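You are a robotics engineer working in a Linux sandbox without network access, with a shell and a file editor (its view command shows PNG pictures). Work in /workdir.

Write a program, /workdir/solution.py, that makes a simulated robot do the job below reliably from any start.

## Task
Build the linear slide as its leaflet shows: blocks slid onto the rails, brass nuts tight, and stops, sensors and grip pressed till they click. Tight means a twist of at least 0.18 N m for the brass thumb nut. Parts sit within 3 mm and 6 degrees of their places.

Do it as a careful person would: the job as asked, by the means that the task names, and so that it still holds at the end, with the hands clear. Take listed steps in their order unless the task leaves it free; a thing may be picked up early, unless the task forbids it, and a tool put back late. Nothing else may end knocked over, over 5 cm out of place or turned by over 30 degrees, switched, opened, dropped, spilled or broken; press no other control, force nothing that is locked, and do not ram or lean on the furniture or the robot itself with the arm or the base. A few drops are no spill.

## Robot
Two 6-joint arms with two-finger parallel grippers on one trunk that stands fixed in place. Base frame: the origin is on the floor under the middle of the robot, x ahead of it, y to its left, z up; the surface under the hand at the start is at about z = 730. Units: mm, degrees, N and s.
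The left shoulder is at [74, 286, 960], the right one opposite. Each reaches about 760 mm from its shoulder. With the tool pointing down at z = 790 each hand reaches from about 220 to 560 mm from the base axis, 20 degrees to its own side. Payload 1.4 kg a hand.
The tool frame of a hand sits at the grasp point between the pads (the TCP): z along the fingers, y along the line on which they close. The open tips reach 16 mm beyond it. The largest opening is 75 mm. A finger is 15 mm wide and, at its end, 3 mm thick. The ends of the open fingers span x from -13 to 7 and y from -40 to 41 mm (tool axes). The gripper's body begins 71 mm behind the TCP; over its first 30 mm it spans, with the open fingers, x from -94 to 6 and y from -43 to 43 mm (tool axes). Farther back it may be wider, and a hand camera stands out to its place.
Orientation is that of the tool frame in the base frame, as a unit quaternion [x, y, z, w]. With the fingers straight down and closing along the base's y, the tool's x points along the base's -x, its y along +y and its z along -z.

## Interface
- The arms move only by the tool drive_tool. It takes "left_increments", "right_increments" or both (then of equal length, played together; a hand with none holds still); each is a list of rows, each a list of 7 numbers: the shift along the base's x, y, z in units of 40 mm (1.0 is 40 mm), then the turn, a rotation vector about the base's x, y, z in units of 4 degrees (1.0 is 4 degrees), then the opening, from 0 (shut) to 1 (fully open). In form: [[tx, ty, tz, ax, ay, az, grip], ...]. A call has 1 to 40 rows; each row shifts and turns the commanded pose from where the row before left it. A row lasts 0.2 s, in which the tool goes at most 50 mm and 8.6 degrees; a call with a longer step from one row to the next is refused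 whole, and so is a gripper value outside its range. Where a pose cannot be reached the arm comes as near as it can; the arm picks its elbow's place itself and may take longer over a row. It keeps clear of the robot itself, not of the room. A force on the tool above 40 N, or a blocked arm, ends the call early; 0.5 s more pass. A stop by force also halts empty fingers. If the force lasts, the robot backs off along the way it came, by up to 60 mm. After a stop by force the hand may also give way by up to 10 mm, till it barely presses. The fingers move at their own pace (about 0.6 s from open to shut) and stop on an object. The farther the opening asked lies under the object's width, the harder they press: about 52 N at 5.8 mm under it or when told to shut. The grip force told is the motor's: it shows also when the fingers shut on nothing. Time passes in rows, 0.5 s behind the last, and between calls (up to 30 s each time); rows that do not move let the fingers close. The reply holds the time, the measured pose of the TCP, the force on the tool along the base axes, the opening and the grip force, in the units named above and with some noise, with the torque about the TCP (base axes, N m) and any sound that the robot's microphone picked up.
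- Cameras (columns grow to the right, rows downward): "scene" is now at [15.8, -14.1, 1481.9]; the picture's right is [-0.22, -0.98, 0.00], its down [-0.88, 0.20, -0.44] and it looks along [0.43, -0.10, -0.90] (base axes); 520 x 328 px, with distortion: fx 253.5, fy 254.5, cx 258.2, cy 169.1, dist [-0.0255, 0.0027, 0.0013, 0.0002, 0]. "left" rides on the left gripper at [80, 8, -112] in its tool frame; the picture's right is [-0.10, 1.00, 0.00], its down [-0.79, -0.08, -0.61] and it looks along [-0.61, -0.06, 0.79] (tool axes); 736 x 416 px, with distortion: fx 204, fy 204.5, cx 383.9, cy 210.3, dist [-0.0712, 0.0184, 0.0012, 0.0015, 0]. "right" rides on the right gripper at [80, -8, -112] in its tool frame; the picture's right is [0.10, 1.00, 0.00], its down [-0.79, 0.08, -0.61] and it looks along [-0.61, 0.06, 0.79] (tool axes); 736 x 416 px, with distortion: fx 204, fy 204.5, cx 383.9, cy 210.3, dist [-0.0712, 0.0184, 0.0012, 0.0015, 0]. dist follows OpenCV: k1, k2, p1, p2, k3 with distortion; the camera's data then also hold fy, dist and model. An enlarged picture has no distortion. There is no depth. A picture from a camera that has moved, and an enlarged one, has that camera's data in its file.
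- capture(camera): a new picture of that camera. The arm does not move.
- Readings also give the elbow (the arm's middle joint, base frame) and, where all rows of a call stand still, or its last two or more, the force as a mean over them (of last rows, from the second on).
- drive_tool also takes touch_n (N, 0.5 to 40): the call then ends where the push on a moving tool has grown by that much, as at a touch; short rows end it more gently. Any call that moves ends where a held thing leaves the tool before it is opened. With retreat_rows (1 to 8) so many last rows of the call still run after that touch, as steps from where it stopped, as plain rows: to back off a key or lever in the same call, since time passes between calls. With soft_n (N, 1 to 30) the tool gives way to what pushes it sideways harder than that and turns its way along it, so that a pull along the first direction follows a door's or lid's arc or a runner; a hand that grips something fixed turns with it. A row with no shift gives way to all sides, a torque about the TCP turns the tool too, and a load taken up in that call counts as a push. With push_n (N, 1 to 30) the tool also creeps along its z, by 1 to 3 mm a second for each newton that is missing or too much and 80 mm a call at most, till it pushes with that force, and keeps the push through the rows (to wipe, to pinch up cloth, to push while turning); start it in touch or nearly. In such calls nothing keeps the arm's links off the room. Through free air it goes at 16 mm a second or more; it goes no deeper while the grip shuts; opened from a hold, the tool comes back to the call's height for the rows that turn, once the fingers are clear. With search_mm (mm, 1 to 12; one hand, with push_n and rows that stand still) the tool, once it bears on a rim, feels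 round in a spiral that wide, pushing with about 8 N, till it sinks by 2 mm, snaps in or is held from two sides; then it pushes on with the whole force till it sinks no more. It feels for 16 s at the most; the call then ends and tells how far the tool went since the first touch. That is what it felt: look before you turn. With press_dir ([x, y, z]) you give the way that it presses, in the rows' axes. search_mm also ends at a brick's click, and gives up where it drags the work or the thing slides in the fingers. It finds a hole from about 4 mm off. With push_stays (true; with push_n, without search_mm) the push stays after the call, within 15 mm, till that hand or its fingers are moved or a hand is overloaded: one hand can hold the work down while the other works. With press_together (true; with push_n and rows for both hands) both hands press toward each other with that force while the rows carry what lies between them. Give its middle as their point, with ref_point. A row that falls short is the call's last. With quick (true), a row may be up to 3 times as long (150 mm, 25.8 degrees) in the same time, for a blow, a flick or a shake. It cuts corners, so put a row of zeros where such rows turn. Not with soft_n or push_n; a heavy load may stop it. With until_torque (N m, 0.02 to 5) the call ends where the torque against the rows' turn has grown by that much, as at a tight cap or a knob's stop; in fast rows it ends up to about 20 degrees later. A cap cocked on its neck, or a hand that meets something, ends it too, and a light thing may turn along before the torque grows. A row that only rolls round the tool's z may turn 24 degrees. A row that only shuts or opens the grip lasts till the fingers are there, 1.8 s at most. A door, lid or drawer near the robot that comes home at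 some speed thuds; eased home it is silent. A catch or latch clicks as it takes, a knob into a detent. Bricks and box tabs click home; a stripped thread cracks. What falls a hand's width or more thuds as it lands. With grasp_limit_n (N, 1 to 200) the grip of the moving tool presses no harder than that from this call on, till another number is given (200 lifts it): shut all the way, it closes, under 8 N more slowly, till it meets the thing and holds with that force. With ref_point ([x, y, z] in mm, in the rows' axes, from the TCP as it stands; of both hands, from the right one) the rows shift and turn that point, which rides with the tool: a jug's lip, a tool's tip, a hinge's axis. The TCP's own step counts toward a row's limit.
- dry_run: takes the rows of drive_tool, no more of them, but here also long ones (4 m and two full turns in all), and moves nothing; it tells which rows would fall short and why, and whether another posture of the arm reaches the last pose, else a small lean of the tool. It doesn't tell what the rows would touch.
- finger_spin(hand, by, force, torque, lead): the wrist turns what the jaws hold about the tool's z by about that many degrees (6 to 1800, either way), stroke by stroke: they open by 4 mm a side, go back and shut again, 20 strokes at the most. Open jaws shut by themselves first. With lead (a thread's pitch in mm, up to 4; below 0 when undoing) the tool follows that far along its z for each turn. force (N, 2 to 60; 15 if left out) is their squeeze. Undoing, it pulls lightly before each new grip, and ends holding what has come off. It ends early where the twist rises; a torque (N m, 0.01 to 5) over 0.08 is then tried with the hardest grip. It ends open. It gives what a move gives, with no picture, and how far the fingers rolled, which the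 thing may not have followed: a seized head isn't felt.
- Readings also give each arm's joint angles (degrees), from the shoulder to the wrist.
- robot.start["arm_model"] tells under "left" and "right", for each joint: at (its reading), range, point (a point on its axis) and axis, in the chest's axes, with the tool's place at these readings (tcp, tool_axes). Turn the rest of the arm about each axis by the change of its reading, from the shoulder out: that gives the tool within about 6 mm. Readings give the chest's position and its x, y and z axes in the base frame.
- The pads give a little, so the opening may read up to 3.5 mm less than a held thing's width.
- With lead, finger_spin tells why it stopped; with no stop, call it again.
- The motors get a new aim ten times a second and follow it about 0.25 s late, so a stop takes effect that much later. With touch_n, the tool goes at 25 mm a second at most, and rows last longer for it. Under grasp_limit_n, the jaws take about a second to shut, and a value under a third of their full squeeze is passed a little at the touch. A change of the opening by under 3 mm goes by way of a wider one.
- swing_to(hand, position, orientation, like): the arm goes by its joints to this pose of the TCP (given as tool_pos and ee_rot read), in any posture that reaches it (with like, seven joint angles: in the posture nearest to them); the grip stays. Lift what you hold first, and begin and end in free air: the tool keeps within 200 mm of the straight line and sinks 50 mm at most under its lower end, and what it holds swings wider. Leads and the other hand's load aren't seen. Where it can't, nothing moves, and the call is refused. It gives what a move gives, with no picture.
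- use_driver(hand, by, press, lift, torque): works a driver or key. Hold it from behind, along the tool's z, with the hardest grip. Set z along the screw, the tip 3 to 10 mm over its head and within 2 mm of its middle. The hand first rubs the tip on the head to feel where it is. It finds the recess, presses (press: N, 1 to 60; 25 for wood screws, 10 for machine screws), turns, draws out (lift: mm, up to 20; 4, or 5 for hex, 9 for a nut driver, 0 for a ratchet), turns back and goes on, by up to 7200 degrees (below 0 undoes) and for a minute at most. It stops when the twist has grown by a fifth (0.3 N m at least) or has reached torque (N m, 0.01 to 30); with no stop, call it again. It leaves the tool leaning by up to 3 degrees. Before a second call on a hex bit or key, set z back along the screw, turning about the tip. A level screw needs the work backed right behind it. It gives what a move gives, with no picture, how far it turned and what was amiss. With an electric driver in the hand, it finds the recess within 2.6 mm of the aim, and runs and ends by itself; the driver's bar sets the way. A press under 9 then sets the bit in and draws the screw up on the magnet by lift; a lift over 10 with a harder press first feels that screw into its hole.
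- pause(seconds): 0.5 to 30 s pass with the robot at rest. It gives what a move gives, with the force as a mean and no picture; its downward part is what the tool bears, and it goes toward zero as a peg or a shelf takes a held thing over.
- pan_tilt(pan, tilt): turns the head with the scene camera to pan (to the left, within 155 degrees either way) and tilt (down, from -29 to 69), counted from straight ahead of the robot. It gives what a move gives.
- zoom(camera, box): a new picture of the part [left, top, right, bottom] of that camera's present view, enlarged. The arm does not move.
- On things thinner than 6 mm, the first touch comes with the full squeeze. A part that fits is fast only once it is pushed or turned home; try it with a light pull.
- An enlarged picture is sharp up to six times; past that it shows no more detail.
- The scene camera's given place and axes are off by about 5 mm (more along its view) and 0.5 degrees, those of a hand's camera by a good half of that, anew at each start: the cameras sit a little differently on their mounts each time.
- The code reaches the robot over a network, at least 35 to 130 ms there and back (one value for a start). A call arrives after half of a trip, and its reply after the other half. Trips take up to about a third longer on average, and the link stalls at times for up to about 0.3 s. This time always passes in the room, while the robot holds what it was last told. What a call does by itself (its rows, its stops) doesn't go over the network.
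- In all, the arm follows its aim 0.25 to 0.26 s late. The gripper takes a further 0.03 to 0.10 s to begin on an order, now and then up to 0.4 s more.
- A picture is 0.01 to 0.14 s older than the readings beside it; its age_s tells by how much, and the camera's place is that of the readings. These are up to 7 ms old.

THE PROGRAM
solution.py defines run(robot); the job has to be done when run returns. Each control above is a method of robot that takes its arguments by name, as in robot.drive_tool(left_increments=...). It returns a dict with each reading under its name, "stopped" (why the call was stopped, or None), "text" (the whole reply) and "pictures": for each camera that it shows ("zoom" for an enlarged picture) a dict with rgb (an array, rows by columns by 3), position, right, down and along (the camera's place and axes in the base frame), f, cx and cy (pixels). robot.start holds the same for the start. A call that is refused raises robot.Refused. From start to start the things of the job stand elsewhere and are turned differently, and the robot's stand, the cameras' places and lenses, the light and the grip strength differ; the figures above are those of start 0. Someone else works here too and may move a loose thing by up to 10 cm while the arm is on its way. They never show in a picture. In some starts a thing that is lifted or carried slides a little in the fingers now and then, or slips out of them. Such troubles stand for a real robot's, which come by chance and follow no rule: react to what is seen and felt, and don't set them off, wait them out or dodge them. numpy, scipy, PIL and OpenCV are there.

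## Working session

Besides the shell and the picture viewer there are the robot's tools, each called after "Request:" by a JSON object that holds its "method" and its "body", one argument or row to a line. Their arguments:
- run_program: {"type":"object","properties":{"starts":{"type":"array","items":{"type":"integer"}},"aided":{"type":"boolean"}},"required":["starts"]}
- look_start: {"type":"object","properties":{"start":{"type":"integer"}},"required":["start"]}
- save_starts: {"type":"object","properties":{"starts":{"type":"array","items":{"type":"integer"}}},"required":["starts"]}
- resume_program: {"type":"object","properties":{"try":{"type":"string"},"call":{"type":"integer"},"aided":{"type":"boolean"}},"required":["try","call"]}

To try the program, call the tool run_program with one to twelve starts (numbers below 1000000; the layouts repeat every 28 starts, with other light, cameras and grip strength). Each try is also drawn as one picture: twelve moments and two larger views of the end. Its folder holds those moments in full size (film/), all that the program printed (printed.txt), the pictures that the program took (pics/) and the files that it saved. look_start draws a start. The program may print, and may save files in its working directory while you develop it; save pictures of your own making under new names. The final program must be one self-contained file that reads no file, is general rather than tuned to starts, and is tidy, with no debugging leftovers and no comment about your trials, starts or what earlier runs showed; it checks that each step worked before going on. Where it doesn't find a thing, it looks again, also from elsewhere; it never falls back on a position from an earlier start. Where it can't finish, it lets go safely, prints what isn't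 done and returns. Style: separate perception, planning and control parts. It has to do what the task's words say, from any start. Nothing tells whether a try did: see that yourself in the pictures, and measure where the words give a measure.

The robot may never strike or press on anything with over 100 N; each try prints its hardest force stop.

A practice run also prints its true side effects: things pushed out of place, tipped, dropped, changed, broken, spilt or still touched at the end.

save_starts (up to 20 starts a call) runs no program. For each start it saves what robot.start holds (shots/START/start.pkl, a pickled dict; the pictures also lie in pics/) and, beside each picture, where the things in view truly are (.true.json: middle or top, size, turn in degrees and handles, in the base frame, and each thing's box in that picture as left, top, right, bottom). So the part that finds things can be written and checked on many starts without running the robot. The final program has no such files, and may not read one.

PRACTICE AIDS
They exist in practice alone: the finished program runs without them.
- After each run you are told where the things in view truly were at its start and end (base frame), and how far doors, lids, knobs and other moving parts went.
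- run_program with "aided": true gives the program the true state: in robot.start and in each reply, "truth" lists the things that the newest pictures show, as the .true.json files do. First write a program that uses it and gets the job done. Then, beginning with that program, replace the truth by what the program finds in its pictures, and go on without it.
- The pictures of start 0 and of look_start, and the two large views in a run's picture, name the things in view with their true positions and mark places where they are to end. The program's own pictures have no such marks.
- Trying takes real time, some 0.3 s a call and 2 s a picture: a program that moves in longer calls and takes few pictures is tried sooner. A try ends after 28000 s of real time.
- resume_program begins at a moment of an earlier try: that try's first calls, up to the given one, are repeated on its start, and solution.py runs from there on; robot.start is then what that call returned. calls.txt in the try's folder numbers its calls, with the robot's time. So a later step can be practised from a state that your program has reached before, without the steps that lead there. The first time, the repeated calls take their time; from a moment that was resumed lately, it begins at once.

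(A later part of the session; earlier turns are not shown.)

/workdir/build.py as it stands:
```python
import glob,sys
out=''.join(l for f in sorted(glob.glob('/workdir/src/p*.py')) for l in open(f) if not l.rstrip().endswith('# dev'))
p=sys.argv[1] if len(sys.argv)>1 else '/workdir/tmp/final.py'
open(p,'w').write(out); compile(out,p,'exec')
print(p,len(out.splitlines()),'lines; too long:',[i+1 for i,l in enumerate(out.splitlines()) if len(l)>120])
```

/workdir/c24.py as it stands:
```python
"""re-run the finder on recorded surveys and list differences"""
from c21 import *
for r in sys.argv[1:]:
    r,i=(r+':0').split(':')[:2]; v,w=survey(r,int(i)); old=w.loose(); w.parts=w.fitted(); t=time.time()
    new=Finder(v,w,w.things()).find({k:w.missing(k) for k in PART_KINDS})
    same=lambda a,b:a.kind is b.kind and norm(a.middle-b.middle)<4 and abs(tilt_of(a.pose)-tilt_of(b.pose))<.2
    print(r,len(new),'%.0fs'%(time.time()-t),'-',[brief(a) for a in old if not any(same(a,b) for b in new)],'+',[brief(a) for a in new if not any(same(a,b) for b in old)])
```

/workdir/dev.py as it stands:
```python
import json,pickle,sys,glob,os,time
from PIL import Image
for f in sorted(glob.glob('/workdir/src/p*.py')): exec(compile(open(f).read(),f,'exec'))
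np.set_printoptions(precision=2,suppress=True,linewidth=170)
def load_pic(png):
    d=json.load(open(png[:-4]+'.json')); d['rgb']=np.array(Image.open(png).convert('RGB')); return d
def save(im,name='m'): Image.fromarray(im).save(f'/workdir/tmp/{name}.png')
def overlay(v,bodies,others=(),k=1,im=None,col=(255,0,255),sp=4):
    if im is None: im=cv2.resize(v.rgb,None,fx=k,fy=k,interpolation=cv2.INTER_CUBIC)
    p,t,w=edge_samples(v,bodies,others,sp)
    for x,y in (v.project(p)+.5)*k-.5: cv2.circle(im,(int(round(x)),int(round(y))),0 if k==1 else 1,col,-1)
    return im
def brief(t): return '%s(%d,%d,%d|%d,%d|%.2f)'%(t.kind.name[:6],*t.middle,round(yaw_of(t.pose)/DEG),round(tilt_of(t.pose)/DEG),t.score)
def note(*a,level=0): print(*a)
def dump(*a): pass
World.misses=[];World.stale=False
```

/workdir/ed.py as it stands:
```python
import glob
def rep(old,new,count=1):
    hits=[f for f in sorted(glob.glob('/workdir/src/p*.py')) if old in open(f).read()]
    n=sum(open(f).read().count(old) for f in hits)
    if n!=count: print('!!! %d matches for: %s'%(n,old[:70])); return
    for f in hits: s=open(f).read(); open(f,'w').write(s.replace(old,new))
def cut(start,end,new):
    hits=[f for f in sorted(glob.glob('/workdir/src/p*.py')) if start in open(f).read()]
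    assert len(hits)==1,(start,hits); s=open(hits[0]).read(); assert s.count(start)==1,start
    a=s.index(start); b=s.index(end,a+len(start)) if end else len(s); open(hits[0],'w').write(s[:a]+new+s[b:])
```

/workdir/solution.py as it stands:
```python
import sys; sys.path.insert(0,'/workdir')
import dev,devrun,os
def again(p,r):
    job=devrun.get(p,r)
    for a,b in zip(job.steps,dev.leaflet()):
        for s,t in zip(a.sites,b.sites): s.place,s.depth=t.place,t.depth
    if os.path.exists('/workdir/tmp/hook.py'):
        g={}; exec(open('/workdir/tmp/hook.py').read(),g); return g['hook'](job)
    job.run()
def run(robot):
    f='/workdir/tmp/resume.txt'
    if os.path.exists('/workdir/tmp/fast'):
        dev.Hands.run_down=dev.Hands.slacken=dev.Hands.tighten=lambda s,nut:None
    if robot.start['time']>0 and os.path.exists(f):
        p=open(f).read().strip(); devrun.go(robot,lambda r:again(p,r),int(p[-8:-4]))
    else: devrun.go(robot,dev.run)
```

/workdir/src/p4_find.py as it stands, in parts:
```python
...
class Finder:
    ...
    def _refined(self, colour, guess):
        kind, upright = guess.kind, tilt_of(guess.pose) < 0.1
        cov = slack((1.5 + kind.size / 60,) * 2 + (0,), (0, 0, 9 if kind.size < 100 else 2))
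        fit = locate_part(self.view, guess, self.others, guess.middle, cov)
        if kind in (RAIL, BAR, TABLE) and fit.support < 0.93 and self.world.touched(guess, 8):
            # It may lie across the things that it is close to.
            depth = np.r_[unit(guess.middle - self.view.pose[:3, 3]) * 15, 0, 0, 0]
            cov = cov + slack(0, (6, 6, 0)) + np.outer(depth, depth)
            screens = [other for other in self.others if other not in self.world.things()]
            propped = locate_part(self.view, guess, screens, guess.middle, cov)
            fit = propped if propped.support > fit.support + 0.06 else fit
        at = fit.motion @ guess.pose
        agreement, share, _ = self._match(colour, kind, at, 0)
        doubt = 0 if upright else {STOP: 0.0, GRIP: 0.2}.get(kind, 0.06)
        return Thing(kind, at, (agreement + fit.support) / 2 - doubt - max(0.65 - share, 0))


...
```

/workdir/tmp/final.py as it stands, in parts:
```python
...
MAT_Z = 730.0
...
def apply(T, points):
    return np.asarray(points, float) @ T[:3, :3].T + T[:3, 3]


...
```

```bash
cd /workdir && cat > tmp/e.py <<'E'
from ed import *
rep('''            fit = propped if propped.support > fit.support + 0.06 else fit
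''','''            lowest = apply(propped.motion @ guess.pose, kind.shape.corners)[:, 2].min() - MAT_Z
            fit = propped if propped.support > fit.support + 0.06 and -4 < lowest < 60 else fit
''')
E
./P tmp/e.py; python build.py; (./P c24.py 038_start40:1 038_start41 038_start43 038_start44 031_start13 > tmp/o0 & ./P c24.py 037_start25 038_start27 038_start33 037_start29 031_start15 > tmp/o1; wait); cat tmp/o0 tmp/o1; echo '{"rail":0.6,"block":0.45,"table":0.7,"nut":0.45,"scale bar":0.5,"stop":0.15,"grip":0.15,"blue sensor":0.15,"yellow sensor":0.15}' > tmp/drill; cp sol_dev.py solution.py
```

```text
/workdir/tmp/final.py 2909 lines; too long: []
038_start40 19 5s - [] + ['rail(509,126,751|89,0|0.95)']
038_start41 16 6s - ['block(189,-363,740|77,0|0.69)'] + ['grip(205,148,743|0,0|0.89)']
038_start43 17 6s - [] + ['grip(204,301,742|0,0|0.91)']
038_start44 18 9s - [] + ['nut(196,-277,737|0,0|0.75)']
031_start13 16 7s - ['block(185,-353,740|77,0|0.73)'] + ['grip(204,158,742|0,0|0.89)']
037_start25 19 6s - [] + []
038_start27 18 10s - [] + []
038_start33 17 8s - [] + ['nut(195,-317,737|0,0|0.87)']
037_start29 16 10s - [] + []
031_start15 17 7s - [] + ['grip(200,288,742|0,0|0.91)']
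```

Request:
{"method": "run_program", "body": {
  "starts": [47,48,49,50,51,52,53,54,55,56,57,58]
}}

```text
start 47: the program ran to its end; ended at 637 s after 299 calls; force stops 1, the hardest at 40 N; side effects: none; picture: runs/039_start47/film.png
truly, at the start (base frame, mm): slide bed middle [505.0, -22.0, 742.0], turned -90.0 degrees; slide rail middle [390.0, -18.0, 737.0], turned -90.0 degrees; slide rail middle [336.0, 3.0, 737.0], turned -91.0 degrees; runner block middle [572.0, -333.0, 751.0], turned -177.0 degrees; runner block middle [767.0, -321.0, 751.0], turned 121.0 degrees; runner block middle [510.0, -254.0, 751.0], turned -87.0 degrees; runner block middle [301.0, -396.0, 751.0], turned -154.0 degrees; slide table middle [563.0, 236.0, 748.0], turned -160.0 degrees; white scale bar middle [378.0, 288.0, 737.0], turned -20.0 degrees; brass thumb nut middle [371.0, -213.0, 737.0], turned 122.0 degrees; red end stop middle [629.0, -151.0, 749.0], turned -105.0 degrees; brass thumb nut middle [380.0, -366.0, 737.0], turned -97.0 degrees; red end stop middle [497.0, -361.0, 749.0], turned 140.0 degrees; brass thumb nut middle [320.0, -294.0, 737.0], turned -96.0 degrees; red end stop middle [659.0, -357.0, 749.0], turned -84.0 degrees; brass thumb nut middle [296.0, -182.0, 737.0], turned -101.0 degrees
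truly, at the end (base frame, mm): slide bed middle [505.0, -22.0, 742.0], turned -90.0 degrees; slide rail middle [412.0, -4.0, 738.0], turned -90.0 degrees; slide rail middle [541.0, -22.0, 751.0], turned -90.0 degrees; runner block middle [572.0, -333.0, 751.0], turned -177.0 degrees; runner block middle [767.0, -321.0, 751.0], turned 121.0 degrees; runner block middle [510.0, -254.0, 751.0], turned -87.0 degrees; runner block middle [301.0, -396.0, 751.0], turned -154.0 degrees; slide table middle [563.0, 236.0, 748.0], turned -160.0 degrees; white scale bar middle [378.0, 288.0, 737.0], turned -20.0 degrees; brass thumb nut middle [371.0, -213.0, 737.0], turned 122.0 degrees; red end stop middle [629.0, -151.0, 749.0], turned -105.0 degrees; brass thumb nut middle [380.0, -366.0, 737.0], turned -97.0 degrees; red end stop middle [497.0, -361.0, 749.0], turned 140.0 degrees; brass thumb nut middle [320.0, -294.0, 737.0], turned -96.0 degrees; red end stop middle [659.0, -357.0, 749.0], turned -84.0 degrees; brass thumb nut middle [296.0, -182.0, 737.0], turned -101.0 degrees
le "/workdir/src/p9_job.py", line 345, in run
    Job(robot).run()
    ~~~~~~~~~~~~~~^^
  File "/workdir/src/p9_job.py", line 337, in run
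    action()
    ~~~~~~^^
  File "/workdir/src/p9_job.py", line 327, in build
    self.persist(functools.partial(self.advance, step), 9 + 2 * len(step.sites))
    ~~~~~~~~~~~~^^^^^^^^^^^^^^^^^^^^^^^^^^^^^^^^^^^^^^^^^^^^^^^^^^^^^^^^^^^^^^^^
  File "/workdir/src/p9_job.py", line 306, in persist
    note("TROUBLE", trouble)  # dev
    ~~~~^^^^^^^^^^^^^^^^^^^^
  File "/workdir/devrun.py", line 46, in note
    if len(fails)>3: fails.clear(); raise RuntimeError('hopeless')
                                    ^^^^^^^^^^^^^^^^^^^^^^^^^^^^^^
RuntimeError: hopeless

calls 299 sim 637 real 1136

start 48: the program ran to its end; ended at 1649 s after 1213 calls; force stops 0; side effects: none; picture: runs/039_start48/film.png
truly, at the start (base frame, mm): slide bed middle [405.0, 78.0, 742.0], turned -90.0 degrees; slide rail middle [286.0, 105.0, 737.0], turned -87.0 degrees; slide rail middle [195.0, 166.0, 737.0], turned 88.0 degrees; runner block middle [475.0, -181.0, 751.0], turned -146.0 degrees; runner block middle [253.0, -74.0, 751.0], turned 72.0 degrees; runner block middle [541.0, -269.0, 751.0], turned -167.0 degrees; runner block middle [452.0, -257.0, 751.0], turned 31.0 degrees; slide table middle [533.0, 389.0, 748.0], turned -30.0 degrees; white scale bar middle [295.0, 331.0, 737.0], turned 144.0 degrees; brass thumb nut middle [266.0, -277.0, 737.0], turned -118.0 degrees; red end stop middle [529.0, 29.0, 749.0], turned -74.0 degrees; brass thumb nut middle [196.0, -26.0, 737.0], turned -172.0 degrees; red end stop middle [189.0, -132.0, 749.0], turned -85.0 degrees; brass thumb nut middle [219.0, -177.0, 737.0], turned -174.0 degrees; red end stop middle [365.0, -201.0, 753.0], turned 121.0 degrees; brass thumb nut middle [411.0, -118.0, 737.0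], turned 91.0 degrees
truly, at the end (base frame, mm): slide bed middle [405.0, 78.0, 742.0], turned -90.0 degrees; slide rail middle [441.0, 78.0, 751.0], turned -90.0 degrees; slide rail middle [369.0, 78.0, 751.0], turned 90.0 degrees; runner block middle [369.0, 50.0, 767.0], turned -90.0 degrees; runner block middle [441.0, 107.0, 767.0], turned 90.0 degrees; runner block middle [441.0, 50.0, 767.0], turned -91.0 degrees; runner block middle [369.0, 106.0, 767.0], turned 89.0 degrees; slide table middle [406.0, 78.0, 786.0], turned -90.0 degrees; white scale bar middle [333.0, 78.0, 751.0], turned -90.0 degrees; brass thumb nut middle [441.0, 107.0, 789.0], turned -133.0 degrees; red end stop middle [369.0, -8.0, 755.0], turned -134.0 degrees; brass thumb nut middle [369.0, 50.0, 789.0], turned 130.0 degrees; red end stop middle [369.0, 164.0, 755.0], turned -176.0 degrees; brass thumb nut middle [369.0, 106.0, 789.0], turned 15.0 degrees; red end stop middle [441.0, -8.0, 755.0], turned 137.0 degrees; brass thumb nut middle [441.0, 50.0, 789.0], turned 16.0 degrees
The slide is built.
calls 1213 sim 1650 real 2721

start 49: the program ran to its end; ended at 457 s after 286 calls; force stops 0; side effects: none; picture: runs/039_start49/film.png
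truly, at the start (base frame, mm): slide bed middle [455.0, 78.0, 742.0], turned -90.0 degrees; slide rail middle [319.0, 184.0, 737.0], turned 93.0 degrees; slide rail middle [252.0, 155.0, 737.0], turned -82.0 degrees; runner block middle [516.0, -143.0, 751.0], turned -34.0 degrees; runner block middle [599.0, -259.0, 751.0], turned 127.0 degrees; runner block middle [239.0, -55.0, 751.0], turned 67.0 degrees; runner block middle [293.0, -330.0, 751.0], turned -24.0 degrees; slide table middle [561.0, 400.0, 748.0], turned -96.0 degrees; white scale bar middle [455.0, 416.0, 737.0], turned -88.0 degrees; brass thumb nut middle [300.0, -49.0, 737.0], turned 167.0 degrees; red end stop middle [447.0, -158.0, 749.0], turned -167.0 degrees; brass thumb nut middle [307.0, -170.0, 737.0], turned 103.0 degrees; red end stop middle [448.0, -275.0, 749.0], turned -39.0 degrees; brass thumb nut middle [502.0, -234.0, 737.0], turned 0.0 degrees; red end stop middle [278.0, -253.0, 749.0], turned 81.0 degrees; brass thumb nut middle [441.0, -210.0, 737.0], turned -94.0 degrees
truly, at the end (base frame, mm): slide bed middle [455.0, 78.0, 742.0], turned -90.0 degrees; slide rail middle [419.0, 78.0, 751.0], turned -90.0 degrees; slide rail middle [491.0, 77.0, 751.0], turned -90.0 degrees; runner block middle [491.0, 106.0, 767.0], turned -89.0 degrees; runner block middle [502.0, -114.0, 757.0], turned -160.0 degrees; runner block middle [239.0, -55.0, 751.0], turned 67.0 degrees; runner block middle [490.0, -56.0, 765.0], turned 90.0 degrees; slide table middle [561.0, 400.0, 748.0], turned -96.0 degrees; white scale bar middle [455.0, 416.0, 737.0], turned -88.0 degrees; brass thumb nut middle [300.0, -49.0, 737.0], turned 167.0 degrees; red end stop middle [447.0, -158.0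, 749.0], turned -167.0 degrees; brass thumb nut middle [307.0, -170.0, 737.0], turned 103.0 degrees; red end stop middle [448.0, -275.0, 749.0], turned -39.0 degrees; brass thumb nut middle [502.0, -234.0, 737.0], turned 0.0 degrees; red end stop middle [278.0, -253.0, 749.0], turned 81.0 degrees; brass thumb nut middle [441.0, -210.0, 737.0], turned -94.0 degrees
Stopped: could not push the block
Not done: blocks, stops, table, nuts, grip, sensors, scale bar
calls 286 sim 457 real 750

start 50: the program ran to its end; ended at 1162 s after 825 calls; force stops 0; side effects: ls stop2 on the floor; picture: runs/039_start50/film.png
truly, at the start (base frame, mm): slide bed middle [455.0, 128.0, 742.0], turned -90.0 degrees; slide rail middle [327.0, 134.0, 737.0], turned -98.0 degrees; slide rail middle [258.0, 127.0, 737.0], turned -99.0 degrees; runner block middle [530.0, -98.0, 751.0], turned 96.0 degrees; runner block middle [665.0, -142.0, 751.0], turned 98.0 degrees; runner block middle [442.0, -110.0, 751.0], turned -90.0 degrees; runner block middle [521.0, -245.0, 751.0], turned 131.0 degrees; slide table middle [634.0, 463.0, 748.0], turned 139.0 degrees; white scale bar middle [261.0, 456.0, 737.0], turned -97.0 degrees; brass thumb nut middle [243.0, -176.0, 737.0], turned 122.0 degrees; red end stop middle [255.0, -46.0, 749.0], turned -67.0 degrees; brass thumb nut middle [309.0, -42.0, 737.0], turned -120.0 degrees; red end stop middle [599.0, -213.0, 749.0], turned -97.0 degrees; brass thumb nut middle [272.0, -96.0, 737.0], turned 42.0 degrees; red end stop middle [224.0, -240.0, 749.0], turned -59.0 degrees; brass thumb nut middle [321.0, -209.0, 737.0], turned -134.0 degrees
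truly, at the end (base frame, mm): slide bed middle [455.0, 128.0, 742.0], turned -90.0 degrees; slide rail middle [419.0, 128.0, 751.0], turned -90.0 degrees; slide rail middle [491.0, 128.0, 751.0], turned -90.0 degrees; runner block middle [491.0, 156.0, 767.0], turned 91.0 degrees; runner block middle [419.0, 157.0, 767.0], turned 90.0 degrees; runner block middle [492.0, 100.0, 767.0], turned -90.0 degrees; runner block middle [419.0, 100.0, 767.0], turned -90.0 degrees; slide table middle [634.0, 463.0, 748.0], turned 139.0 degrees; white scale bar middle [261.0, 456.0, 737.0], turned -97.0 degrees; brass thumb nut middle [243.0, -176.0, 737.0], turned 122.0 degrees; red end stop middle [491.0, 42.0, 755.0], turned -21.0 degrees; brass thumb nut middle [309.0, -42.0, 737.0], turned -120.0 degrees; red end stop middle [419.0, 42.0, 755.0], turned -51.0 degrees; brass thumb nut middle [272.0, -96.0, 737.0], turned 42.0 degrees; brass thumb nut middle [321.0, -209.0, 737.0], turned -134.0 degrees; red end stop middle [491.0, 214.0, 755.0], turned -58.0 degrees
le "/workdir/src/p9_job.py", line 345, in run
    Job(robot).run()
    ~~~~~~~~~~~~~~^^
  File "/workdir/src/p9_job.py", line 337, in run
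    action()
    ~~~~~~^^
  File "/workdir/src/p9_job.py", line 327, in build
    self.persist(functools.partial(self.advance, step), 9 + 2 * len(step.sites))
    ~~~~~~~~~~~~^^^^^^^^^^^^^^^^^^^^^^^^^^^^^^^^^^^^^^^^^^^^^^^^^^^^^^^^^^^^^^^^
  File "/workdir/src/p9_job.py", line 306, in persist
    note("TROUBLE", trouble)  # dev
    ~~~~^^^^^^^^^^^^^^^^^^^^
  File "/workdir/devrun.py", line 46, in note
    if len(fails)>3: fails.clear(); raise RuntimeError('hopeless')
                                    ^^^^^^^^^^^^^^^^^^^^^^^^^^^^^^
RuntimeError: hopeless

calls 825 sim 1162 real 1494

start 51: the program ran to its end; ended at 477 s after 299 calls; force stops 0; side effects: none; picture: runs/039_start51/film.png
truly, at the start (base frame, mm): slide bed middle [405.0, -22.0, 742.0], turned -90.0 degrees; slide rail middle [273.0, -78.0, 737.0], turned -94.0 degrees; slide rail middle [191.0, -48.0, 737.0], turned -98.0 degrees; runner block middle [555.0, -297.0, 751.0], turned 10.0 degrees; runner block middle [482.0, -372.0, 751.0], turned 123.0 degrees; runner block middle [469.0, -290.0, 751.0], turned -83.0 degrees; runner block middle [400.0, -309.0, 751.0], turned -2.0 degrees; slide table middle [480.0, 324.0, 748.0], turned -36.0 degrees; white scale bar middle [292.0, 381.0, 737.0], turned -165.0 degrees; brass thumb nut middle [223.0, -300.0, 737.0], turned -95.0 degrees; red end stop middle [249.0, -293.0, 749.0], turned -35.0 degrees; brass thumb nut middle [180.0, -233.0, 737.0], turned -78.0 degrees; red end stop middle [261.0, -244.0, 749.0], turned 171.0 degrees; brass thumb nut middle [278.0, -366.0, 737.0], turned 108.0 degrees; red end stop middle [177.0, -184.0, 749.0], turned -112.0 degrees; brass thumb nut middle [419.0, -376.0, 737.0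], turned -102.0 degrees
truly, at the end (base frame, mm): slide bed middle [405.0, -22.0, 742.0], turned -90.0 degrees; slide rail middle [379.0, -18.0, 752.0], turned -90.0 degrees; slide rail middle [191.0, -48.0, 737.0], turned -98.0 degrees; runner block middle [555.0, -297.0, 751.0], turned 10.0 degrees; runner block middle [482.0, -372.0, 751.0], turned 123.0 degrees; runner block middle [469.0, -290.0, 751.0], turned -83.0 degrees; runner block middle [400.0, -309.0, 751.0], turned -2.0 degrees; slide table middle [480.0, 324.0, 748.0], turned -36.0 degrees; white scale bar middle [292.0, 381.0, 737.0], turned -165.0 degrees; brass thumb nut middle [223.0, -300.0, 737.0], turned -95.0 degrees; red end stop middle [249.0, -293.0, 749.0], turned -35.0 degrees; brass thumb nut middle [180.0, -233.0, 737.0], turned -78.0 degrees; red end stop middle [261.0, -244.0, 749.0], turned 171.0 degrees; brass thumb nut middle [278.0, -366.0, 737.0], turned 108.0 degrees; red end stop middle [177.0, -184.0, 749.0], turned -112.0 degrees; brass thumb nut middle [419.0, -376.0, 737.0], turned -102.0 degrees
Stopped: found no way to bring the rail to its place
Not done: rails, blocks, stops, table, nuts, grip, sensors, scale bar
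calls 299 sim 476 real 818

start 52: the program ran to its end; ended at 1341 s after 1020 calls; force stops 0; side effects: none; picture: runs/039_start52/film.png
truly, at the start (base frame, mm): slide bed middle [455.0, 78.0, 742.0], turned -90.0 degrees; slide rail middle [326.0, 44.0, 737.0], turned -94.0 degrees; slide rail middle [247.0, 109.0, 737.0], turned 103.0 degrees; runner block middle [488.0, -137.0, 751.0], turned -93.0 degrees; runner block middle [515.0, -217.0, 751.0], turned -114.0 degrees; runner block middle [669.0, -221.0, 751.0], turned 101.0 degrees; runner block middle [504.0, -304.0, 751.0], turned -3.0 degrees; slide table middle [475.0, 396.0, 748.0], turned -127.0 degrees; white scale bar middle [294.0, 309.0, 737.0], turned 56.0 degrees; brass thumb nut middle [316.0, -104.0, 737.0], turned 173.0 degrees; red end stop middle [280.0, -148.0, 749.0], turned -4.0 degrees; brass thumb nut middle [454.0, -203.0, 737.0], turned 66.0 degrees; red end stop middle [436.0, -157.0, 749.0], turned 92.0 degrees; brass thumb nut middle [236.0, -95.0, 737.0], turned -148.0 degrees; red end stop middle [612.0, -177.0, 749.0], turned 104.0 degrees; brass thumb nut middle [312.0, -194.0, 737.0], turned -4.0 degrees
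truly, at the end (base frame, mm): slide bed middle [455.0, 78.0, 742.0], turned -90.0 degrees; slide rail middle [419.0, 78.0, 751.0], turned -90.0 degrees; slide rail middle [490.0, 78.0, 751.0], turned 90.0 degrees; runner block middle [490.0, 107.0, 767.0], turned -90.0 degrees; runner block middle [491.0, 50.0, 767.0], turned -90.0 degrees; runner block middle [420.0, 50.0, 767.0], turned 90.0 degrees; runner block middle [419.0, 107.0, 767.0], turned 89.0 degrees; slide table middle [456.0, 79.0, 786.0], turned -89.0 degrees; white scale bar middle [382.0, 77.0, 751.0], turned -90.0 degrees; brass thumb nut middle [490.0, 107.0, 789.0], turned 113.0 degrees; red end stop middle [419.0, 164.0, 755.0], turned -80.0 degrees; brass thumb nut middle [420.0, 50.0, 789.0], turned 40.0 degrees; red end stop middle [419.0, -8.0, 755.0], turned -75.0 degrees; brass thumb nut middle [419.0, 107.0, 789.0], turned 167.0 degrees; red end stop middle [491.0, -8.0, 755.0], turned 104.0 degrees; brass thumb nut middle [491.0, 50.0, 789.0], turned -48.0 degrees
The slide is built.
calls 1020 sim 1340 real 1940

start 53: the program ran to its end; ended at 1523 s after 1082 calls; force stops 0; side effects: none; picture: runs/039_start53/film.png
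truly, at the start (base frame, mm): slide bed middle [505.0, 128.0, 742.0], turned -90.0 degrees; slide rail middle [378.0, 127.0, 737.0], turned -90.0 degrees; slide rail middle [268.0, 141.0, 737.0], turned -87.0 degrees; runner block middle [589.0, -95.0, 751.0], turned 103.0 degrees; runner block middle [598.0, -281.0, 751.0], turned -39.0 degrees; runner block middle [347.0, -87.0, 751.0], turned 18.0 degrees; runner block middle [500.0, -160.0, 751.0], turned -61.0 degrees; slide table middle [567.0, 409.0, 748.0], turned 2.0 degrees; white scale bar middle [444.0, 383.0, 737.0], turned -94.0 degrees; brass thumb nut middle [278.0, -40.0, 737.0], turned 8.0 degrees; red end stop middle [639.0, -29.0, 749.0], turned 179.0 degrees; brass thumb nut middle [320.0, -228.0, 737.0], turned 14.0 degrees; red end stop middle [726.0, -85.0, 749.0], turned 2.0 degrees; brass thumb nut middle [584.0, -215.0, 737.0], turned 159.0 degrees; red end stop middle [375.0, -174.0, 749.0], turned -99.0 degrees; brass thumb nut middle [490.0, -94.0, 737.0], turned -106.0 degrees
truly, at the end (base frame, mm): slide bed middle [505.0, 128.0, 742.0], turned -90.0 degrees; slide rail middle [469.0, 128.0, 751.0], turned 90.0 degrees; slide rail middle [541.0, 128.0, 751.0], turned -90.0 degrees; runner block middle [469.0, 101.0, 767.0], turned 89.0 degrees; runner block middle [541.0, 100.0, 767.0], turned 89.0 degrees; runner block middle [469.0, 157.0, 767.0], turned -90.0 degrees; slide table middle [506.0, 128.0, 786.0], turned -90.0 degrees; white scale bar middle [444.0, 383.0, 737.0], turned -94.0 degrees; brass thumb nut middle [541.0, 156.0, 789.0], turned -22.0 degrees; red end stop middle [541.0, 42.0, 755.0], turned -152.0 degrees; brass thumb nut middle [469.0, 101.0,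 789.0], turned -177.0 degrees; red end stop middle [469.0, 42.0, 755.0], turned 31.0 degrees; brass thumb nut middle [469.0, 157.0, 789.0], turned 145.0 degrees; red end stop middle [541.0, 214.0, 755.0], turned -100.0 degrees; brass thumb nut middle [541.0, 100.0, 789.0], turned -151.0 degrees; red end stop middle [469.0, 214.0, 755.0], turned 48.0 degrees
le "/workdir/src/p9_job.py", line 345, in run
    Job(robot).run()
    ~~~~~~~~~~~~~~^^
  File "/workdir/src/p9_job.py", line 337, in run
    action()
    ~~~~~~^^
  File "/workdir/src/p9_job.py", line 327, in build
    self.persist(functools.partial(self.advance, step), 9 + 2 * len(step.sites))
    ~~~~~~~~~~~~^^^^^^^^^^^^^^^^^^^^^^^^^^^^^^^^^^^^^^^^^^^^^^^^^^^^^^^^^^^^^^^^
  File "/workdir/src/p9_job.py", line 306, in persist
    note("TROUBLE", trouble)  # dev
    ~~~~^^^^^^^^^^^^^^^^^^^^
  File "/workdir/devrun.py", line 46, in note
    if len(fails)>3: fails.clear(); raise RuntimeError('hopeless')
                                    ^^^^^^^^^^^^^^^^^^^^^^^^^^^^^^
RuntimeError: hopeless

calls 1082 sim 1523 real 2124

start 54: the program ran to its end; ended at 2034 s after 1238 calls; force stops 0; side effects: none; picture: runs/039_start54/film.png
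truly, at the start (base frame, mm): slide bed middle [488.0, -5.0, 742.0], turned 98.0 degrees; slide rail middle [343.0, -13.0, 737.0], turned -91.0 degrees; slide rail middle [281.0, -30.0, 737.0], turned -90.0 degrees; runner block middle [621.0, -287.0, 751.0], turned 13.0 degrees; runner block middle [600.0, -372.0, 751.0], turned 128.0 degrees; runner block middle [521.0, -349.0, 751.0], turned 150.0 degrees; runner block middle [445.0, -334.0, 751.0], turned -95.0 degrees; slide table middle [461.0, 283.0, 748.0], turned -16.0 degrees; white scale bar middle [292.0, 344.0, 737.0], turned 79.0 degrees; brass thumb nut middle [288.0, -302.0, 737.0], turned -19.0 degrees; red end stop middle [554.0, -213.0, 749.0], turned -2.0 degrees; brass thumb nut middle [234.0, -333.0, 737.0], turned -29.0 degrees; red end stop middle [547.0, -285.0, 749.0], turned -48.0 degrees; brass thumb nut middle [290.0, -253.0, 737.0], turned -104.0 degrees; red end stop middle [284.0, -227.0, 749.0], turned 119.0 degrees; brass thumb nut middle [238.0, -138.0, 737.0], turned 95.0 degrees
truly, at the end (base frame, mm): slide bed middle [488.0, -5.0, 742.0], turned 98.0 degrees; slide rail middle [524.0, 0.0, 751.0], turned -82.0 degrees; slide rail middle [452.0, -10.0, 751.0], turned -82.0 degrees; runner block middle [520.0, 27.0, 767.0], turned 97.0 degrees; runner block middle [528.0, -28.0, 767.0], turned -82.0 degrees; runner block middle [449.0, 18.0, 767.0], turned 98.0 degrees; runner block middle [456.0, -37.0, 767.0], turned -82.0 degrees; slide table middle [461.0, 283.0, 748.0], turned -16.0 degrees; white scale bar middle [292.0, 344.0, 737.0], turned 79.0 degrees; brass thumb nut middle [288.0, -302.0, 737.0], turned -19.0 degrees; red end stop middle [512.0, 85.0, 755.0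], turned 53.0 degrees; brass thumb nut middle [234.0, -333.0, 737.0], turned -29.0 degrees; red end stop middle [535.0, -85.0, 755.0], turned 84.0 degrees; brass thumb nut middle [290.0, -253.0, 737.0], turned -104.0 degrees; red end stop middle [464.0, -95.0, 755.0], turned -83.0 degrees; brass thumb nut middle [238.0, -138.0, 737.0], turned 95.0 degrees
le "/workdir/src/p9_job.py", line 345, in run
    Job(robot).run()
    ~~~~~~~~~~~~~~^^
  File "/workdir/src/p9_job.py", line 337, in run
    action()
    ~~~~~~^^
  File "/workdir/src/p9_job.py", line 327, in build
    self.persist(functools.partial(self.advance, step), 9 + 2 * len(step.sites))
    ~~~~~~~~~~~~^^^^^^^^^^^^^^^^^^^^^^^^^^^^^^^^^^^^^^^^^^^^^^^^^^^^^^^^^^^^^^^^
  File "/workdir/src/p9_job.py", line 306, in persist
    note("TROUBLE", trouble)  # dev
    ~~~~^^^^^^^^^^^^^^^^^^^^
  File "/workdir/devrun.py", line 46, in note
    if len(fails)>3: fails.clear(); raise RuntimeError('hopeless')
                                    ^^^^^^^^^^^^^^^^^^^^^^^^^^^^^^
RuntimeError: hopeless

calls 1238 sim 2032 real 3016

start 55: the program ran to its end; ended at 1149 s after 825 calls; force stops 0; side effects: none; picture: runs/039_start55/film.png
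truly, at the start (base frame, mm): slide bed middle [405.0, 128.0, 742.0], turned -90.0 degrees; slide rail middle [265.0, 131.0, 737.0], turned -90.0 degrees; slide rail middle [200.0, 101.0, 737.0], turned -96.0 degrees; runner block middle [493.0, -91.0, 751.0], turned -67.0 degrees; runner block middle [555.0, -226.0, 751.0], turned -39.0 degrees; runner block middle [460.0, -171.0, 751.0], turned -63.0 degrees; runner block middle [614.0, -150.0, 751.0], turned -25.0 degrees; slide table middle [569.0, 463.0, 748.0], turned 43.0 degrees; white scale bar middle [275.0, 368.0, 737.0], turned -79.0 degrees; brass thumb nut middle [215.0, -100.0, 737.0], turned -105.0 degrees; red end stop middle [377.0, -160.0, 749.0], turned -53.0 degrees; brass thumb nut middle [188.0, -159.0, 737.0], turned -83.0 degrees; red end stop middle [429.0, -100.0, 749.0], turned -47.0 degrees; brass thumb nut middle [246.0, -203.0, 737.0], turned 110.0 degrees; red end stop middle [277.0, -59.0, 749.0], turned 30.0 degrees; brass thumb nut middle [277.0, -11.0, 737.0], turned 172.0 degrees
truly, at the end (base frame, mm): slide bed middle [405.0, 128.0, 742.0], turned -90.0 degrees; slide rail middle [441.0, 128.0, 751.0], turned -90.0 degrees; slide rail middle [369.0, 129.0, 751.0], turned -90.0 degrees; runner block middle [441.0, 157.0, 767.0], turned -91.0 degrees; runner block middle [441.0, 100.0, 767.0], turned 89.0 degrees; runner block middle [369.0, 157.0, 767.0], turned -91.0 degrees; runner block middle [369.0, 101.0, 767.0], turned 90.0 degrees; slide table middle [406.0, 128.0, 786.0], turned 90.0 degrees; white scale bar middle [332.0, 128.0, 751.0], turned -90.0 degrees; brass thumb nut middle [369.0, 157.0, 789.0], turned 90.0 degrees; red end stop middle [369.0, 214.0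, 755.0], turned -8.0 degrees; brass thumb nut middle [369.0, 101.0, 789.0], turned -86.0 degrees; red end stop middle [441.0, 42.0, 755.0], turned -32.0 degrees; brass thumb nut middle [441.0, 100.0, 789.0], turned 66.0 degrees; red end stop middle [441.0, 214.0, 755.0], turned 75.0 degrees; brass thumb nut middle [441.0, 157.0, 789.0], turned 164.0 degrees
The slide is built.
calls 825 sim 1149 real 1683

start 56: the program ran to its end; ended at 1175 s after 805 calls; force stops 0; side effects: ls stop0 is still touched; picture: runs/039_start56/film.png
truly, at the start (base frame, mm): slide bed middle [405.0, -22.0, 742.0], turned -90.0 degrees; slide rail middle [267.0, 9.0, 737.0], turned -92.0 degrees; slide rail middle [206.0, 18.0, 737.0], turned 88.0 degrees; runner block middle [544.0, -361.0, 751.0], turned -56.0 degrees; runner block middle [275.0, -369.0, 751.0], turned -86.0 degrees; runner block middle [516.0, -262.0, 751.0], turned -65.0 degrees; runner block middle [211.0, -414.0, 751.0], turned -8.0 degrees; slide table middle [407.0, 314.0, 748.0], turned 89.0 degrees; white scale bar middle [315.0, 252.0, 737.0], turned 82.0 degrees; brass thumb nut middle [186.0, -352.0, 737.0], turned 160.0 degrees; red end stop middle [205.0, -253.0, 742.0], turned -63.0 degrees; brass thumb nut middle [205.0, -158.0, 737.0], turned 125.0 degrees; red end stop middle [390.0, -335.0, 749.0], turned -37.0 degrees; brass thumb nut middle [219.0, -223.0, 737.0], turned 167.0 degrees; red end stop middle [207.0, -311.0, 749.0], turned -73.0 degrees; brass thumb nut middle [449.0, -298.0, 737.0], turned 144.0 degrees
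truly, at the end (base frame, mm): slide bed middle [405.0, -22.0, 742.0], turned -90.0 degrees; slide rail middle [441.0, -22.0, 751.0], turned -90.0 degrees; slide rail middle [369.0, -22.0, 751.0], turned 90.0 degrees; runner block middle [441.0, 6.0, 767.0], turned 91.0 degrees; runner block middle [369.0, 6.0, 767.0], turned 90.0 degrees; runner block middle [440.0, -50.0, 767.0], turned 90.0 degrees; runner block middle [369.0, -50.0, 767.0], turned 89.0 degrees; slide table middle [407.0, 314.0, 748.0], turned 89.0 degrees; white scale bar middle [315.0, 252.0, 737.0], turned 82.0 degrees; brass thumb nut middle [186.0, -352.0, 737.0], turned 160.0 degrees; brass thumb nut middle [205.0, -158.0, 737.0], turned 125.0 degrees; red end stop middle [441.0, -108.0, 755.0], turned -8.0 degrees; brass thumb nut middle [219.0, -222.0, 737.0], turned 168.0 degrees; red end stop middle [369.0, 64.0, 755.0], turned -169.0 degrees; brass thumb nut middle [449.0, -298.0, 737.0], turned 144.0 degrees; red end stop middle [441.0, 64.0, 755.0], turned -159.0 degrees
le "/workdir/src/p9_job.py", line 345, in run
    Job(robot).run()
    ~~~~~~~~~~~~~~^^
  File "/workdir/src/p9_job.py", line 337, in run
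    action()
    ~~~~~~^^
  File "/workdir/src/p9_job.py", line 327, in build
    self.persist(functools.partial(self.advance, step), 9 + 2 * len(step.sites))
    ~~~~~~~~~~~~^^^^^^^^^^^^^^^^^^^^^^^^^^^^^^^^^^^^^^^^^^^^^^^^^^^^^^^^^^^^^^^^
  File "/workdir/src/p9_job.py", line 306, in persist
    note("TROUBLE", trouble)  # dev
    ~~~~^^^^^^^^^^^^^^^^^^^^
  File "/workdir/devrun.py", line 46, in note
    if len(fails)>3: fails.clear(); raise RuntimeError('hopeless')
                                    ^^^^^^^^^^^^^^^^^^^^^^^^^^^^^^
RuntimeError: hopeless

calls 805 sim 1175 real 1583

start 57: the program ran to its end; ended at 1638 s after 1066 calls; force stops 0; side effects: none; picture: runs/039_start57/film.png
truly, at the start (base frame, mm): slide bed middle [405.0, 28.0, 742.0], turned -90.0 degrees; slide rail middle [179.0, 202.0, 737.0], turned -93.0 degrees; slide rail middle [219.0, 152.0, 737.0], turned -89.0 degrees; runner block middle [503.0, -176.0, 751.0], turned 175.0 degrees; runner block middle [588.0, -229.0, 751.0], turned -13.0 degrees; runner block middle [432.0, -207.0, 751.0], turned -75.0 degrees; runner block middle [198.0, -55.0, 751.0], turned 164.0 degrees; slide table middle [420.0, 346.0, 748.0], turned -80.0 degrees; white scale bar middle [322.0, 347.0, 737.0], turned -91.0 degrees; brass thumb nut middle [196.0, -378.0, 737.0], turned -75.0 degrees; red end stop middle [182.0, -213.0, 749.0], turned 132.0 degrees; brass thumb nut middle [265.0, -137.0, 737.0], turned -31.0 degrees; red end stop middle [414.0, -291.0, 749.0], turned 2.0 degrees; brass thumb nut middle [253.0, -268.0, 737.0], turned -107.0 degrees; red end stop middle [512.0, -259.0, 749.0], turned 156.0 degrees; brass thumb nut middle [273.0, -216.0, 737.0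], turned -17.0 degrees
truly, at the end (base frame, mm): slide bed middle [405.0, 28.0, 742.0], turned -90.0 degrees; slide rail middle [369.0, 28.0, 751.0], turned -90.0 degrees; slide rail middle [441.0, 28.0, 751.0], turned -90.0 degrees; runner block middle [441.0, 57.0, 767.0], turned -91.0 degrees; runner block middle [369.0, 56.0, 767.0], turned 90.0 degrees; runner block middle [441.0, 0.0, 767.0], turned 89.0 degrees; runner block middle [370.0, 0.0, 767.0], turned -90.0 degrees; slide table middle [405.0, 28.0, 786.0], turned -89.0 degrees; white scale bar middle [332.0, 28.0, 751.0], turned -90.0 degrees; brass thumb nut middle [369.0, 56.0, 789.0], turned 68.0 degrees; red end stop middle [369.0, -58.0, 755.0], turned 101.0 degrees; brass thumb nut middle [370.0, 0.0, 789.0], turned -15.0 degrees; red end stop middle [441.0, -58.0, 755.0], turned 32.0 degrees; brass thumb nut middle [441.0, 0.0, 789.0], turned 119.0 degrees; red end stop middle [369.0, 114.0, 755.0], turned 76.0 degrees; brass thumb nut middle [441.0, 57.0, 789.0], turned -76.0 degrees
The slide is built.
calls 1066 sim 1638 real 2405

start 58: the program ran to its end; ended at 323 s after 205 calls; force stops 0; side effects: none; picture: runs/039_start58/film.png
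truly, at the start (base frame, mm): slide bed middle [455.0, -22.0, 742.0], turned -90.0 degrees; slide rail middle [299.0, 40.0, 737.0], turned -86.0 degrees; slide rail middle [254.0, 23.0, 737.0], turned -94.0 degrees; runner block middle [582.0, -175.0, 751.0], turned 94.0 degrees; runner block middle [534.0, -275.0, 751.0], turned -10.0 degrees; runner block middle [651.0, -352.0, 751.0], turned 141.0 degrees; runner block middle [446.0, -349.0, 751.0], turned -95.0 degrees; slide table middle [477.0, 258.0, 748.0], turned -175.0 degrees; white scale bar middle [346.0, 261.0, 737.0], turned -88.0 degrees; brass thumb nut middle [233.0, -147.0, 737.0], turned -141.0 degrees; red end stop middle [606.0, -112.0, 749.0], turned -149.0 degrees; brass thumb nut middle [433.0, -288.0, 737.0], turned -101.0 degrees; red end stop middle [305.0, -167.0, 749.0], turned 138.0 degrees; brass thumb nut middle [316.0, -353.0, 737.0], turned -174.0 degrees; red end stop middle [283.0, -230.0, 749.0], turned -145.0 degrees; brass thumb nut middle [525.0, -378.0, 737.0], turned -163.0 degrees
truly, at the end (base frame, mm): slide bed middle [455.0, -22.0, 742.0], turned -90.0 degrees; slide rail middle [419.0, -22.0, 751.0], turned -90.0 degrees; slide rail middle [491.0, -22.0, 751.0], turned -90.0 degrees; runner block middle [582.0, -175.0, 751.0], turned 94.0 degrees; runner block middle [508.0, -213.0, 757.0], turned 16.0 degrees; runner block middle [491.0, -157.0, 765.0], turned -90.0 degrees; runner block middle [492.0, 2.0, 767.0], turned 91.0 degrees; slide table middle [477.0, 258.0, 748.0], turned -175.0 degrees; white scale bar middle [346.0, 261.0, 737.0], turned -88.0 degrees; brass thumb nut middle [233.0, -147.0, 737.0], turned -141.0 degrees; red end stop middle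 [606.0, -112.0, 749.0], turned -149.0 degrees; brass thumb nut middle [433.0, -288.0, 737.0], turned -101.0 degrees; red end stop middle [305.0, -167.0, 749.0], turned 138.0 degrees; brass thumb nut middle [316.0, -353.0, 737.0], turned -174.0 degrees; red end stop middle [283.0, -230.0, 749.0], turned -145.0 degrees; brass thumb nut middle [525.0, -378.0, 737.0], turned -163.0 degrees
Stopped: could not push the block
Not done: blocks, stops, table, nuts, grip, sensors, scale bar
calls 205 sim 323 real 434
```

```bash
cd /workdir && ls && ls tmp | head -50 && wc -l src/*.py && cat tmp/drill; cat tmp/fast; cat sol_dev.py; cat devrun.py
```

```text
J
L
N
P
T
__pycache__
b10.py
build.py
c1.py
c10.py
c11.py
c12.py
c13.py
c14.py
c15.py
c16.py
c17.py
c18.py
c19.py
c2.py
c20.py
c21.py
c22.py
c23.py
c24.py
c25.py
c25b.py
c26.py
c27.py
c28.py
c29.py
c3.py
c30.py
c4.py
c5.py
c6.py
c7.py
c8.py
c9.py
crop.py
dev.py
devrun.py
e1.py
e2.py
e3.py
e4.py
e5.py
ed.py
exp.py
fitdims.py
mos.py
old
pics
plot.py
runs
shots
show.py
sol_dev.py
sol_nut.py
sol_nut2.py
solution.py
src
start0
tmp
tracept.py
why.py
a.py
a.txt
b.py
b.txt
c.py
cal.pkl
drill
dry.pkl
e.py
e30.py
e31.py
e32.py
e33.py
fast
final.py
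groups.pkl
guard.pkl
leaf.png
m.png
m1.png
n1.py
o0
o1
own.pkl
parts.png
worlds.pkl
   205 src/p0_head.py
   133 src/p1_shapes.py
   218 src/p2_kinds.py
   262 src/p3_view.py
   457 src/p4_find.py
   358 src/p5_arm.py
   280 src/p6_eyes.py
   320 src/p7_plan.py
   380 src/p8_skills.py
   345 src/p9_job.py
  2958 total
{"rail":0.6,"block":0.45,"table":0.7,"nut":0.45,"scale bar":0.5,"stop":0.15,"grip":0.15,"blue sensor":0.15,"yellow sensor":0.15}
import sys; sys.path.insert(0,'/workdir')
import dev,devrun,os,random,json
def again(p,r):
    job=devrun.get(p,r)
    for a,b in zip(job.steps,dev.leaflet()):
        for s,t in zip(a.sites,b.sites): s.place,s.depth=t.place,t.depth
    if os.path.exists('/workdir/tmp/hook.py'):
        g={}; exec(open('/workdir/tmp/hook.py').read(),g); return g['hook'](job)
    job.run()
def drill(robot,odds):
    """practice only: opens the fingers in mid-carry, to exercise the recovery"""
    rng=random.Random(str(robot.start['left_tool_pos'])+str(robot.start['pictures']['scene']['f'])); pick=dev.Hands.pick; last=[None]
    def p(s,leg):
        pick(s,leg)
        if last[0] is None and rng.random()<odds.get(leg.part.kind.name,0): leg.arm.robot.drop=(rng.uniform(0.1,0.85),leg.arm.width); last[0]=1
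        elif leg.role=='site': last[0]=None
    dev.Hands.pick=p
def run(robot):
    f='/workdir/tmp/resume.txt'
    if os.path.exists('/workdir/tmp/fast'):
        dev.Hands.run_down=dev.Hands.slacken=dev.Hands.tighten=lambda s,nut:None
    if os.path.exists('/workdir/tmp/drill'): drill(robot,json.load(open('/workdir/tmp/drill')))
    if robot.start['time']>0 and os.path.exists(f):
        p=open(f).read().strip(); devrun.go(robot,lambda r:again(p,r),int(p[-8:-4]))
    else: devrun.go(robot,dev.run)
"""dev wrapper: logs to a file, numbers the calls, saves states and views"""
import dev,pickle,time,traceback,os,io
import numpy as np
from PIL import Image
class Tap:
    def __init__(s,robot,n0=0): s._r=robot; s.start=robot.start; s.Refused=robot.Refused; s.n=n0; s.t=0; s.last=None; s.drop=None
    def __getattr__(s,name):
        f=getattr(s._r,name)
        def g(**k):
            if s.n>2900: raise RuntimeError('too many calls')
            cutoff=None
            if s.drop and name=='drive_tool':
                key=next(x for x in k if x.endswith('increments')); rows=k[key]; i=min(int(s.drop[0]*len(rows)),len(rows)-3)
                k[key]=rows[:i]+[r[:6]+[(s.drop[1]+4)/75] for r in rows[i:i+3]]+[[0]*7]*3; s.drop=None; cutoff='the held thing left the tool'; dev.note('DROP',i,len(rows))
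            s.n+=1; r=f(**k)
            if cutoff: r['stopped']=cutoff
            s.t=r.get('time',s.t); s.last=r
            if 'truth' in r and r['truth']: s.truth=r['truth']
            if name not in('zoom','capture','dry_run'):
                extra=[l for l in r['text'].split('\n') if l and not l.startswith(('left_','right_','time','chest','head','truth'))]
                if extra: dev.note('   >',' / '.join(extra)[:300],level=2)
            return r
        return g
def fmt(a): return ' '.join('%.2f'%x if isinstance(x,float) else str(x) for x in a)
def statics():
    d={}
    for k in (dev.ROBOT,dev.BED,dev.HOLDER,*dev.PART_KINDS):
        d['k'+k.name]=k; d['s'+k.name]=k.shape
        for i,h in enumerate(k.holds): d['h%s%d'%(k.name,i)]=h
    return d
def put(obj,path):
    ids={id(v):k for k,v in statics().items()}
    class P(pickle.Pickler):
        def persistent_id(s,o): return 'robot' if isinstance(o,Tap) else ids.get(id(o))
    with open(path,'wb') as f: P(f).dump(obj)
def get(path,robot=None):
    d=statics(); d['robot']=robot
    class U(pickle.Unpickler):
        def persistent_load(s,k): return d[k]
    return U(open(path,'rb')).load()
def go(robot,main,n0=0):
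    tap=Tap(robot,n0); log=open('log.txt','w'); t0=time.time(); os.makedirs('v',exist_ok=True)
    fails=[]
    def note(*a,level=0):
        if a[0]=='TROUBLE' and ('could not find' in str(a[1]) or 'no way' in str(a[1])): fails.append(1)
        if len(fails)>3: fails.clear(); raise RuntimeError('hopeless')
        log.write('%d|%d %.0f %s\n'%(level,tap.n,tap.t,fmt(a))); log.flush()
    def dump(tag,*a):
        if tag=='state': put(a[0],'v/state%04d.pkl'%tap.n); return
        view=a[0]; keep=view._slopes,view.rgb; view._slopes={}
        if tag=='survey': Image.fromarray(view.rgb).save('v/survey%04d.png'%tap.n)
        view.rgb=None
        put(a,'v/%04d_%s.pkl'%(tap.n,tag)); view._slopes,view.rgb=keep
    dev.note,dev.dump=note,dump
    try: main(tap)
    except Exception: s=traceback.format_exc(); note(s); print(s[-700:])
    print('calls',tap.n,'sim %.0f real %.0f'%(tap.t,time.time()-t0))
```

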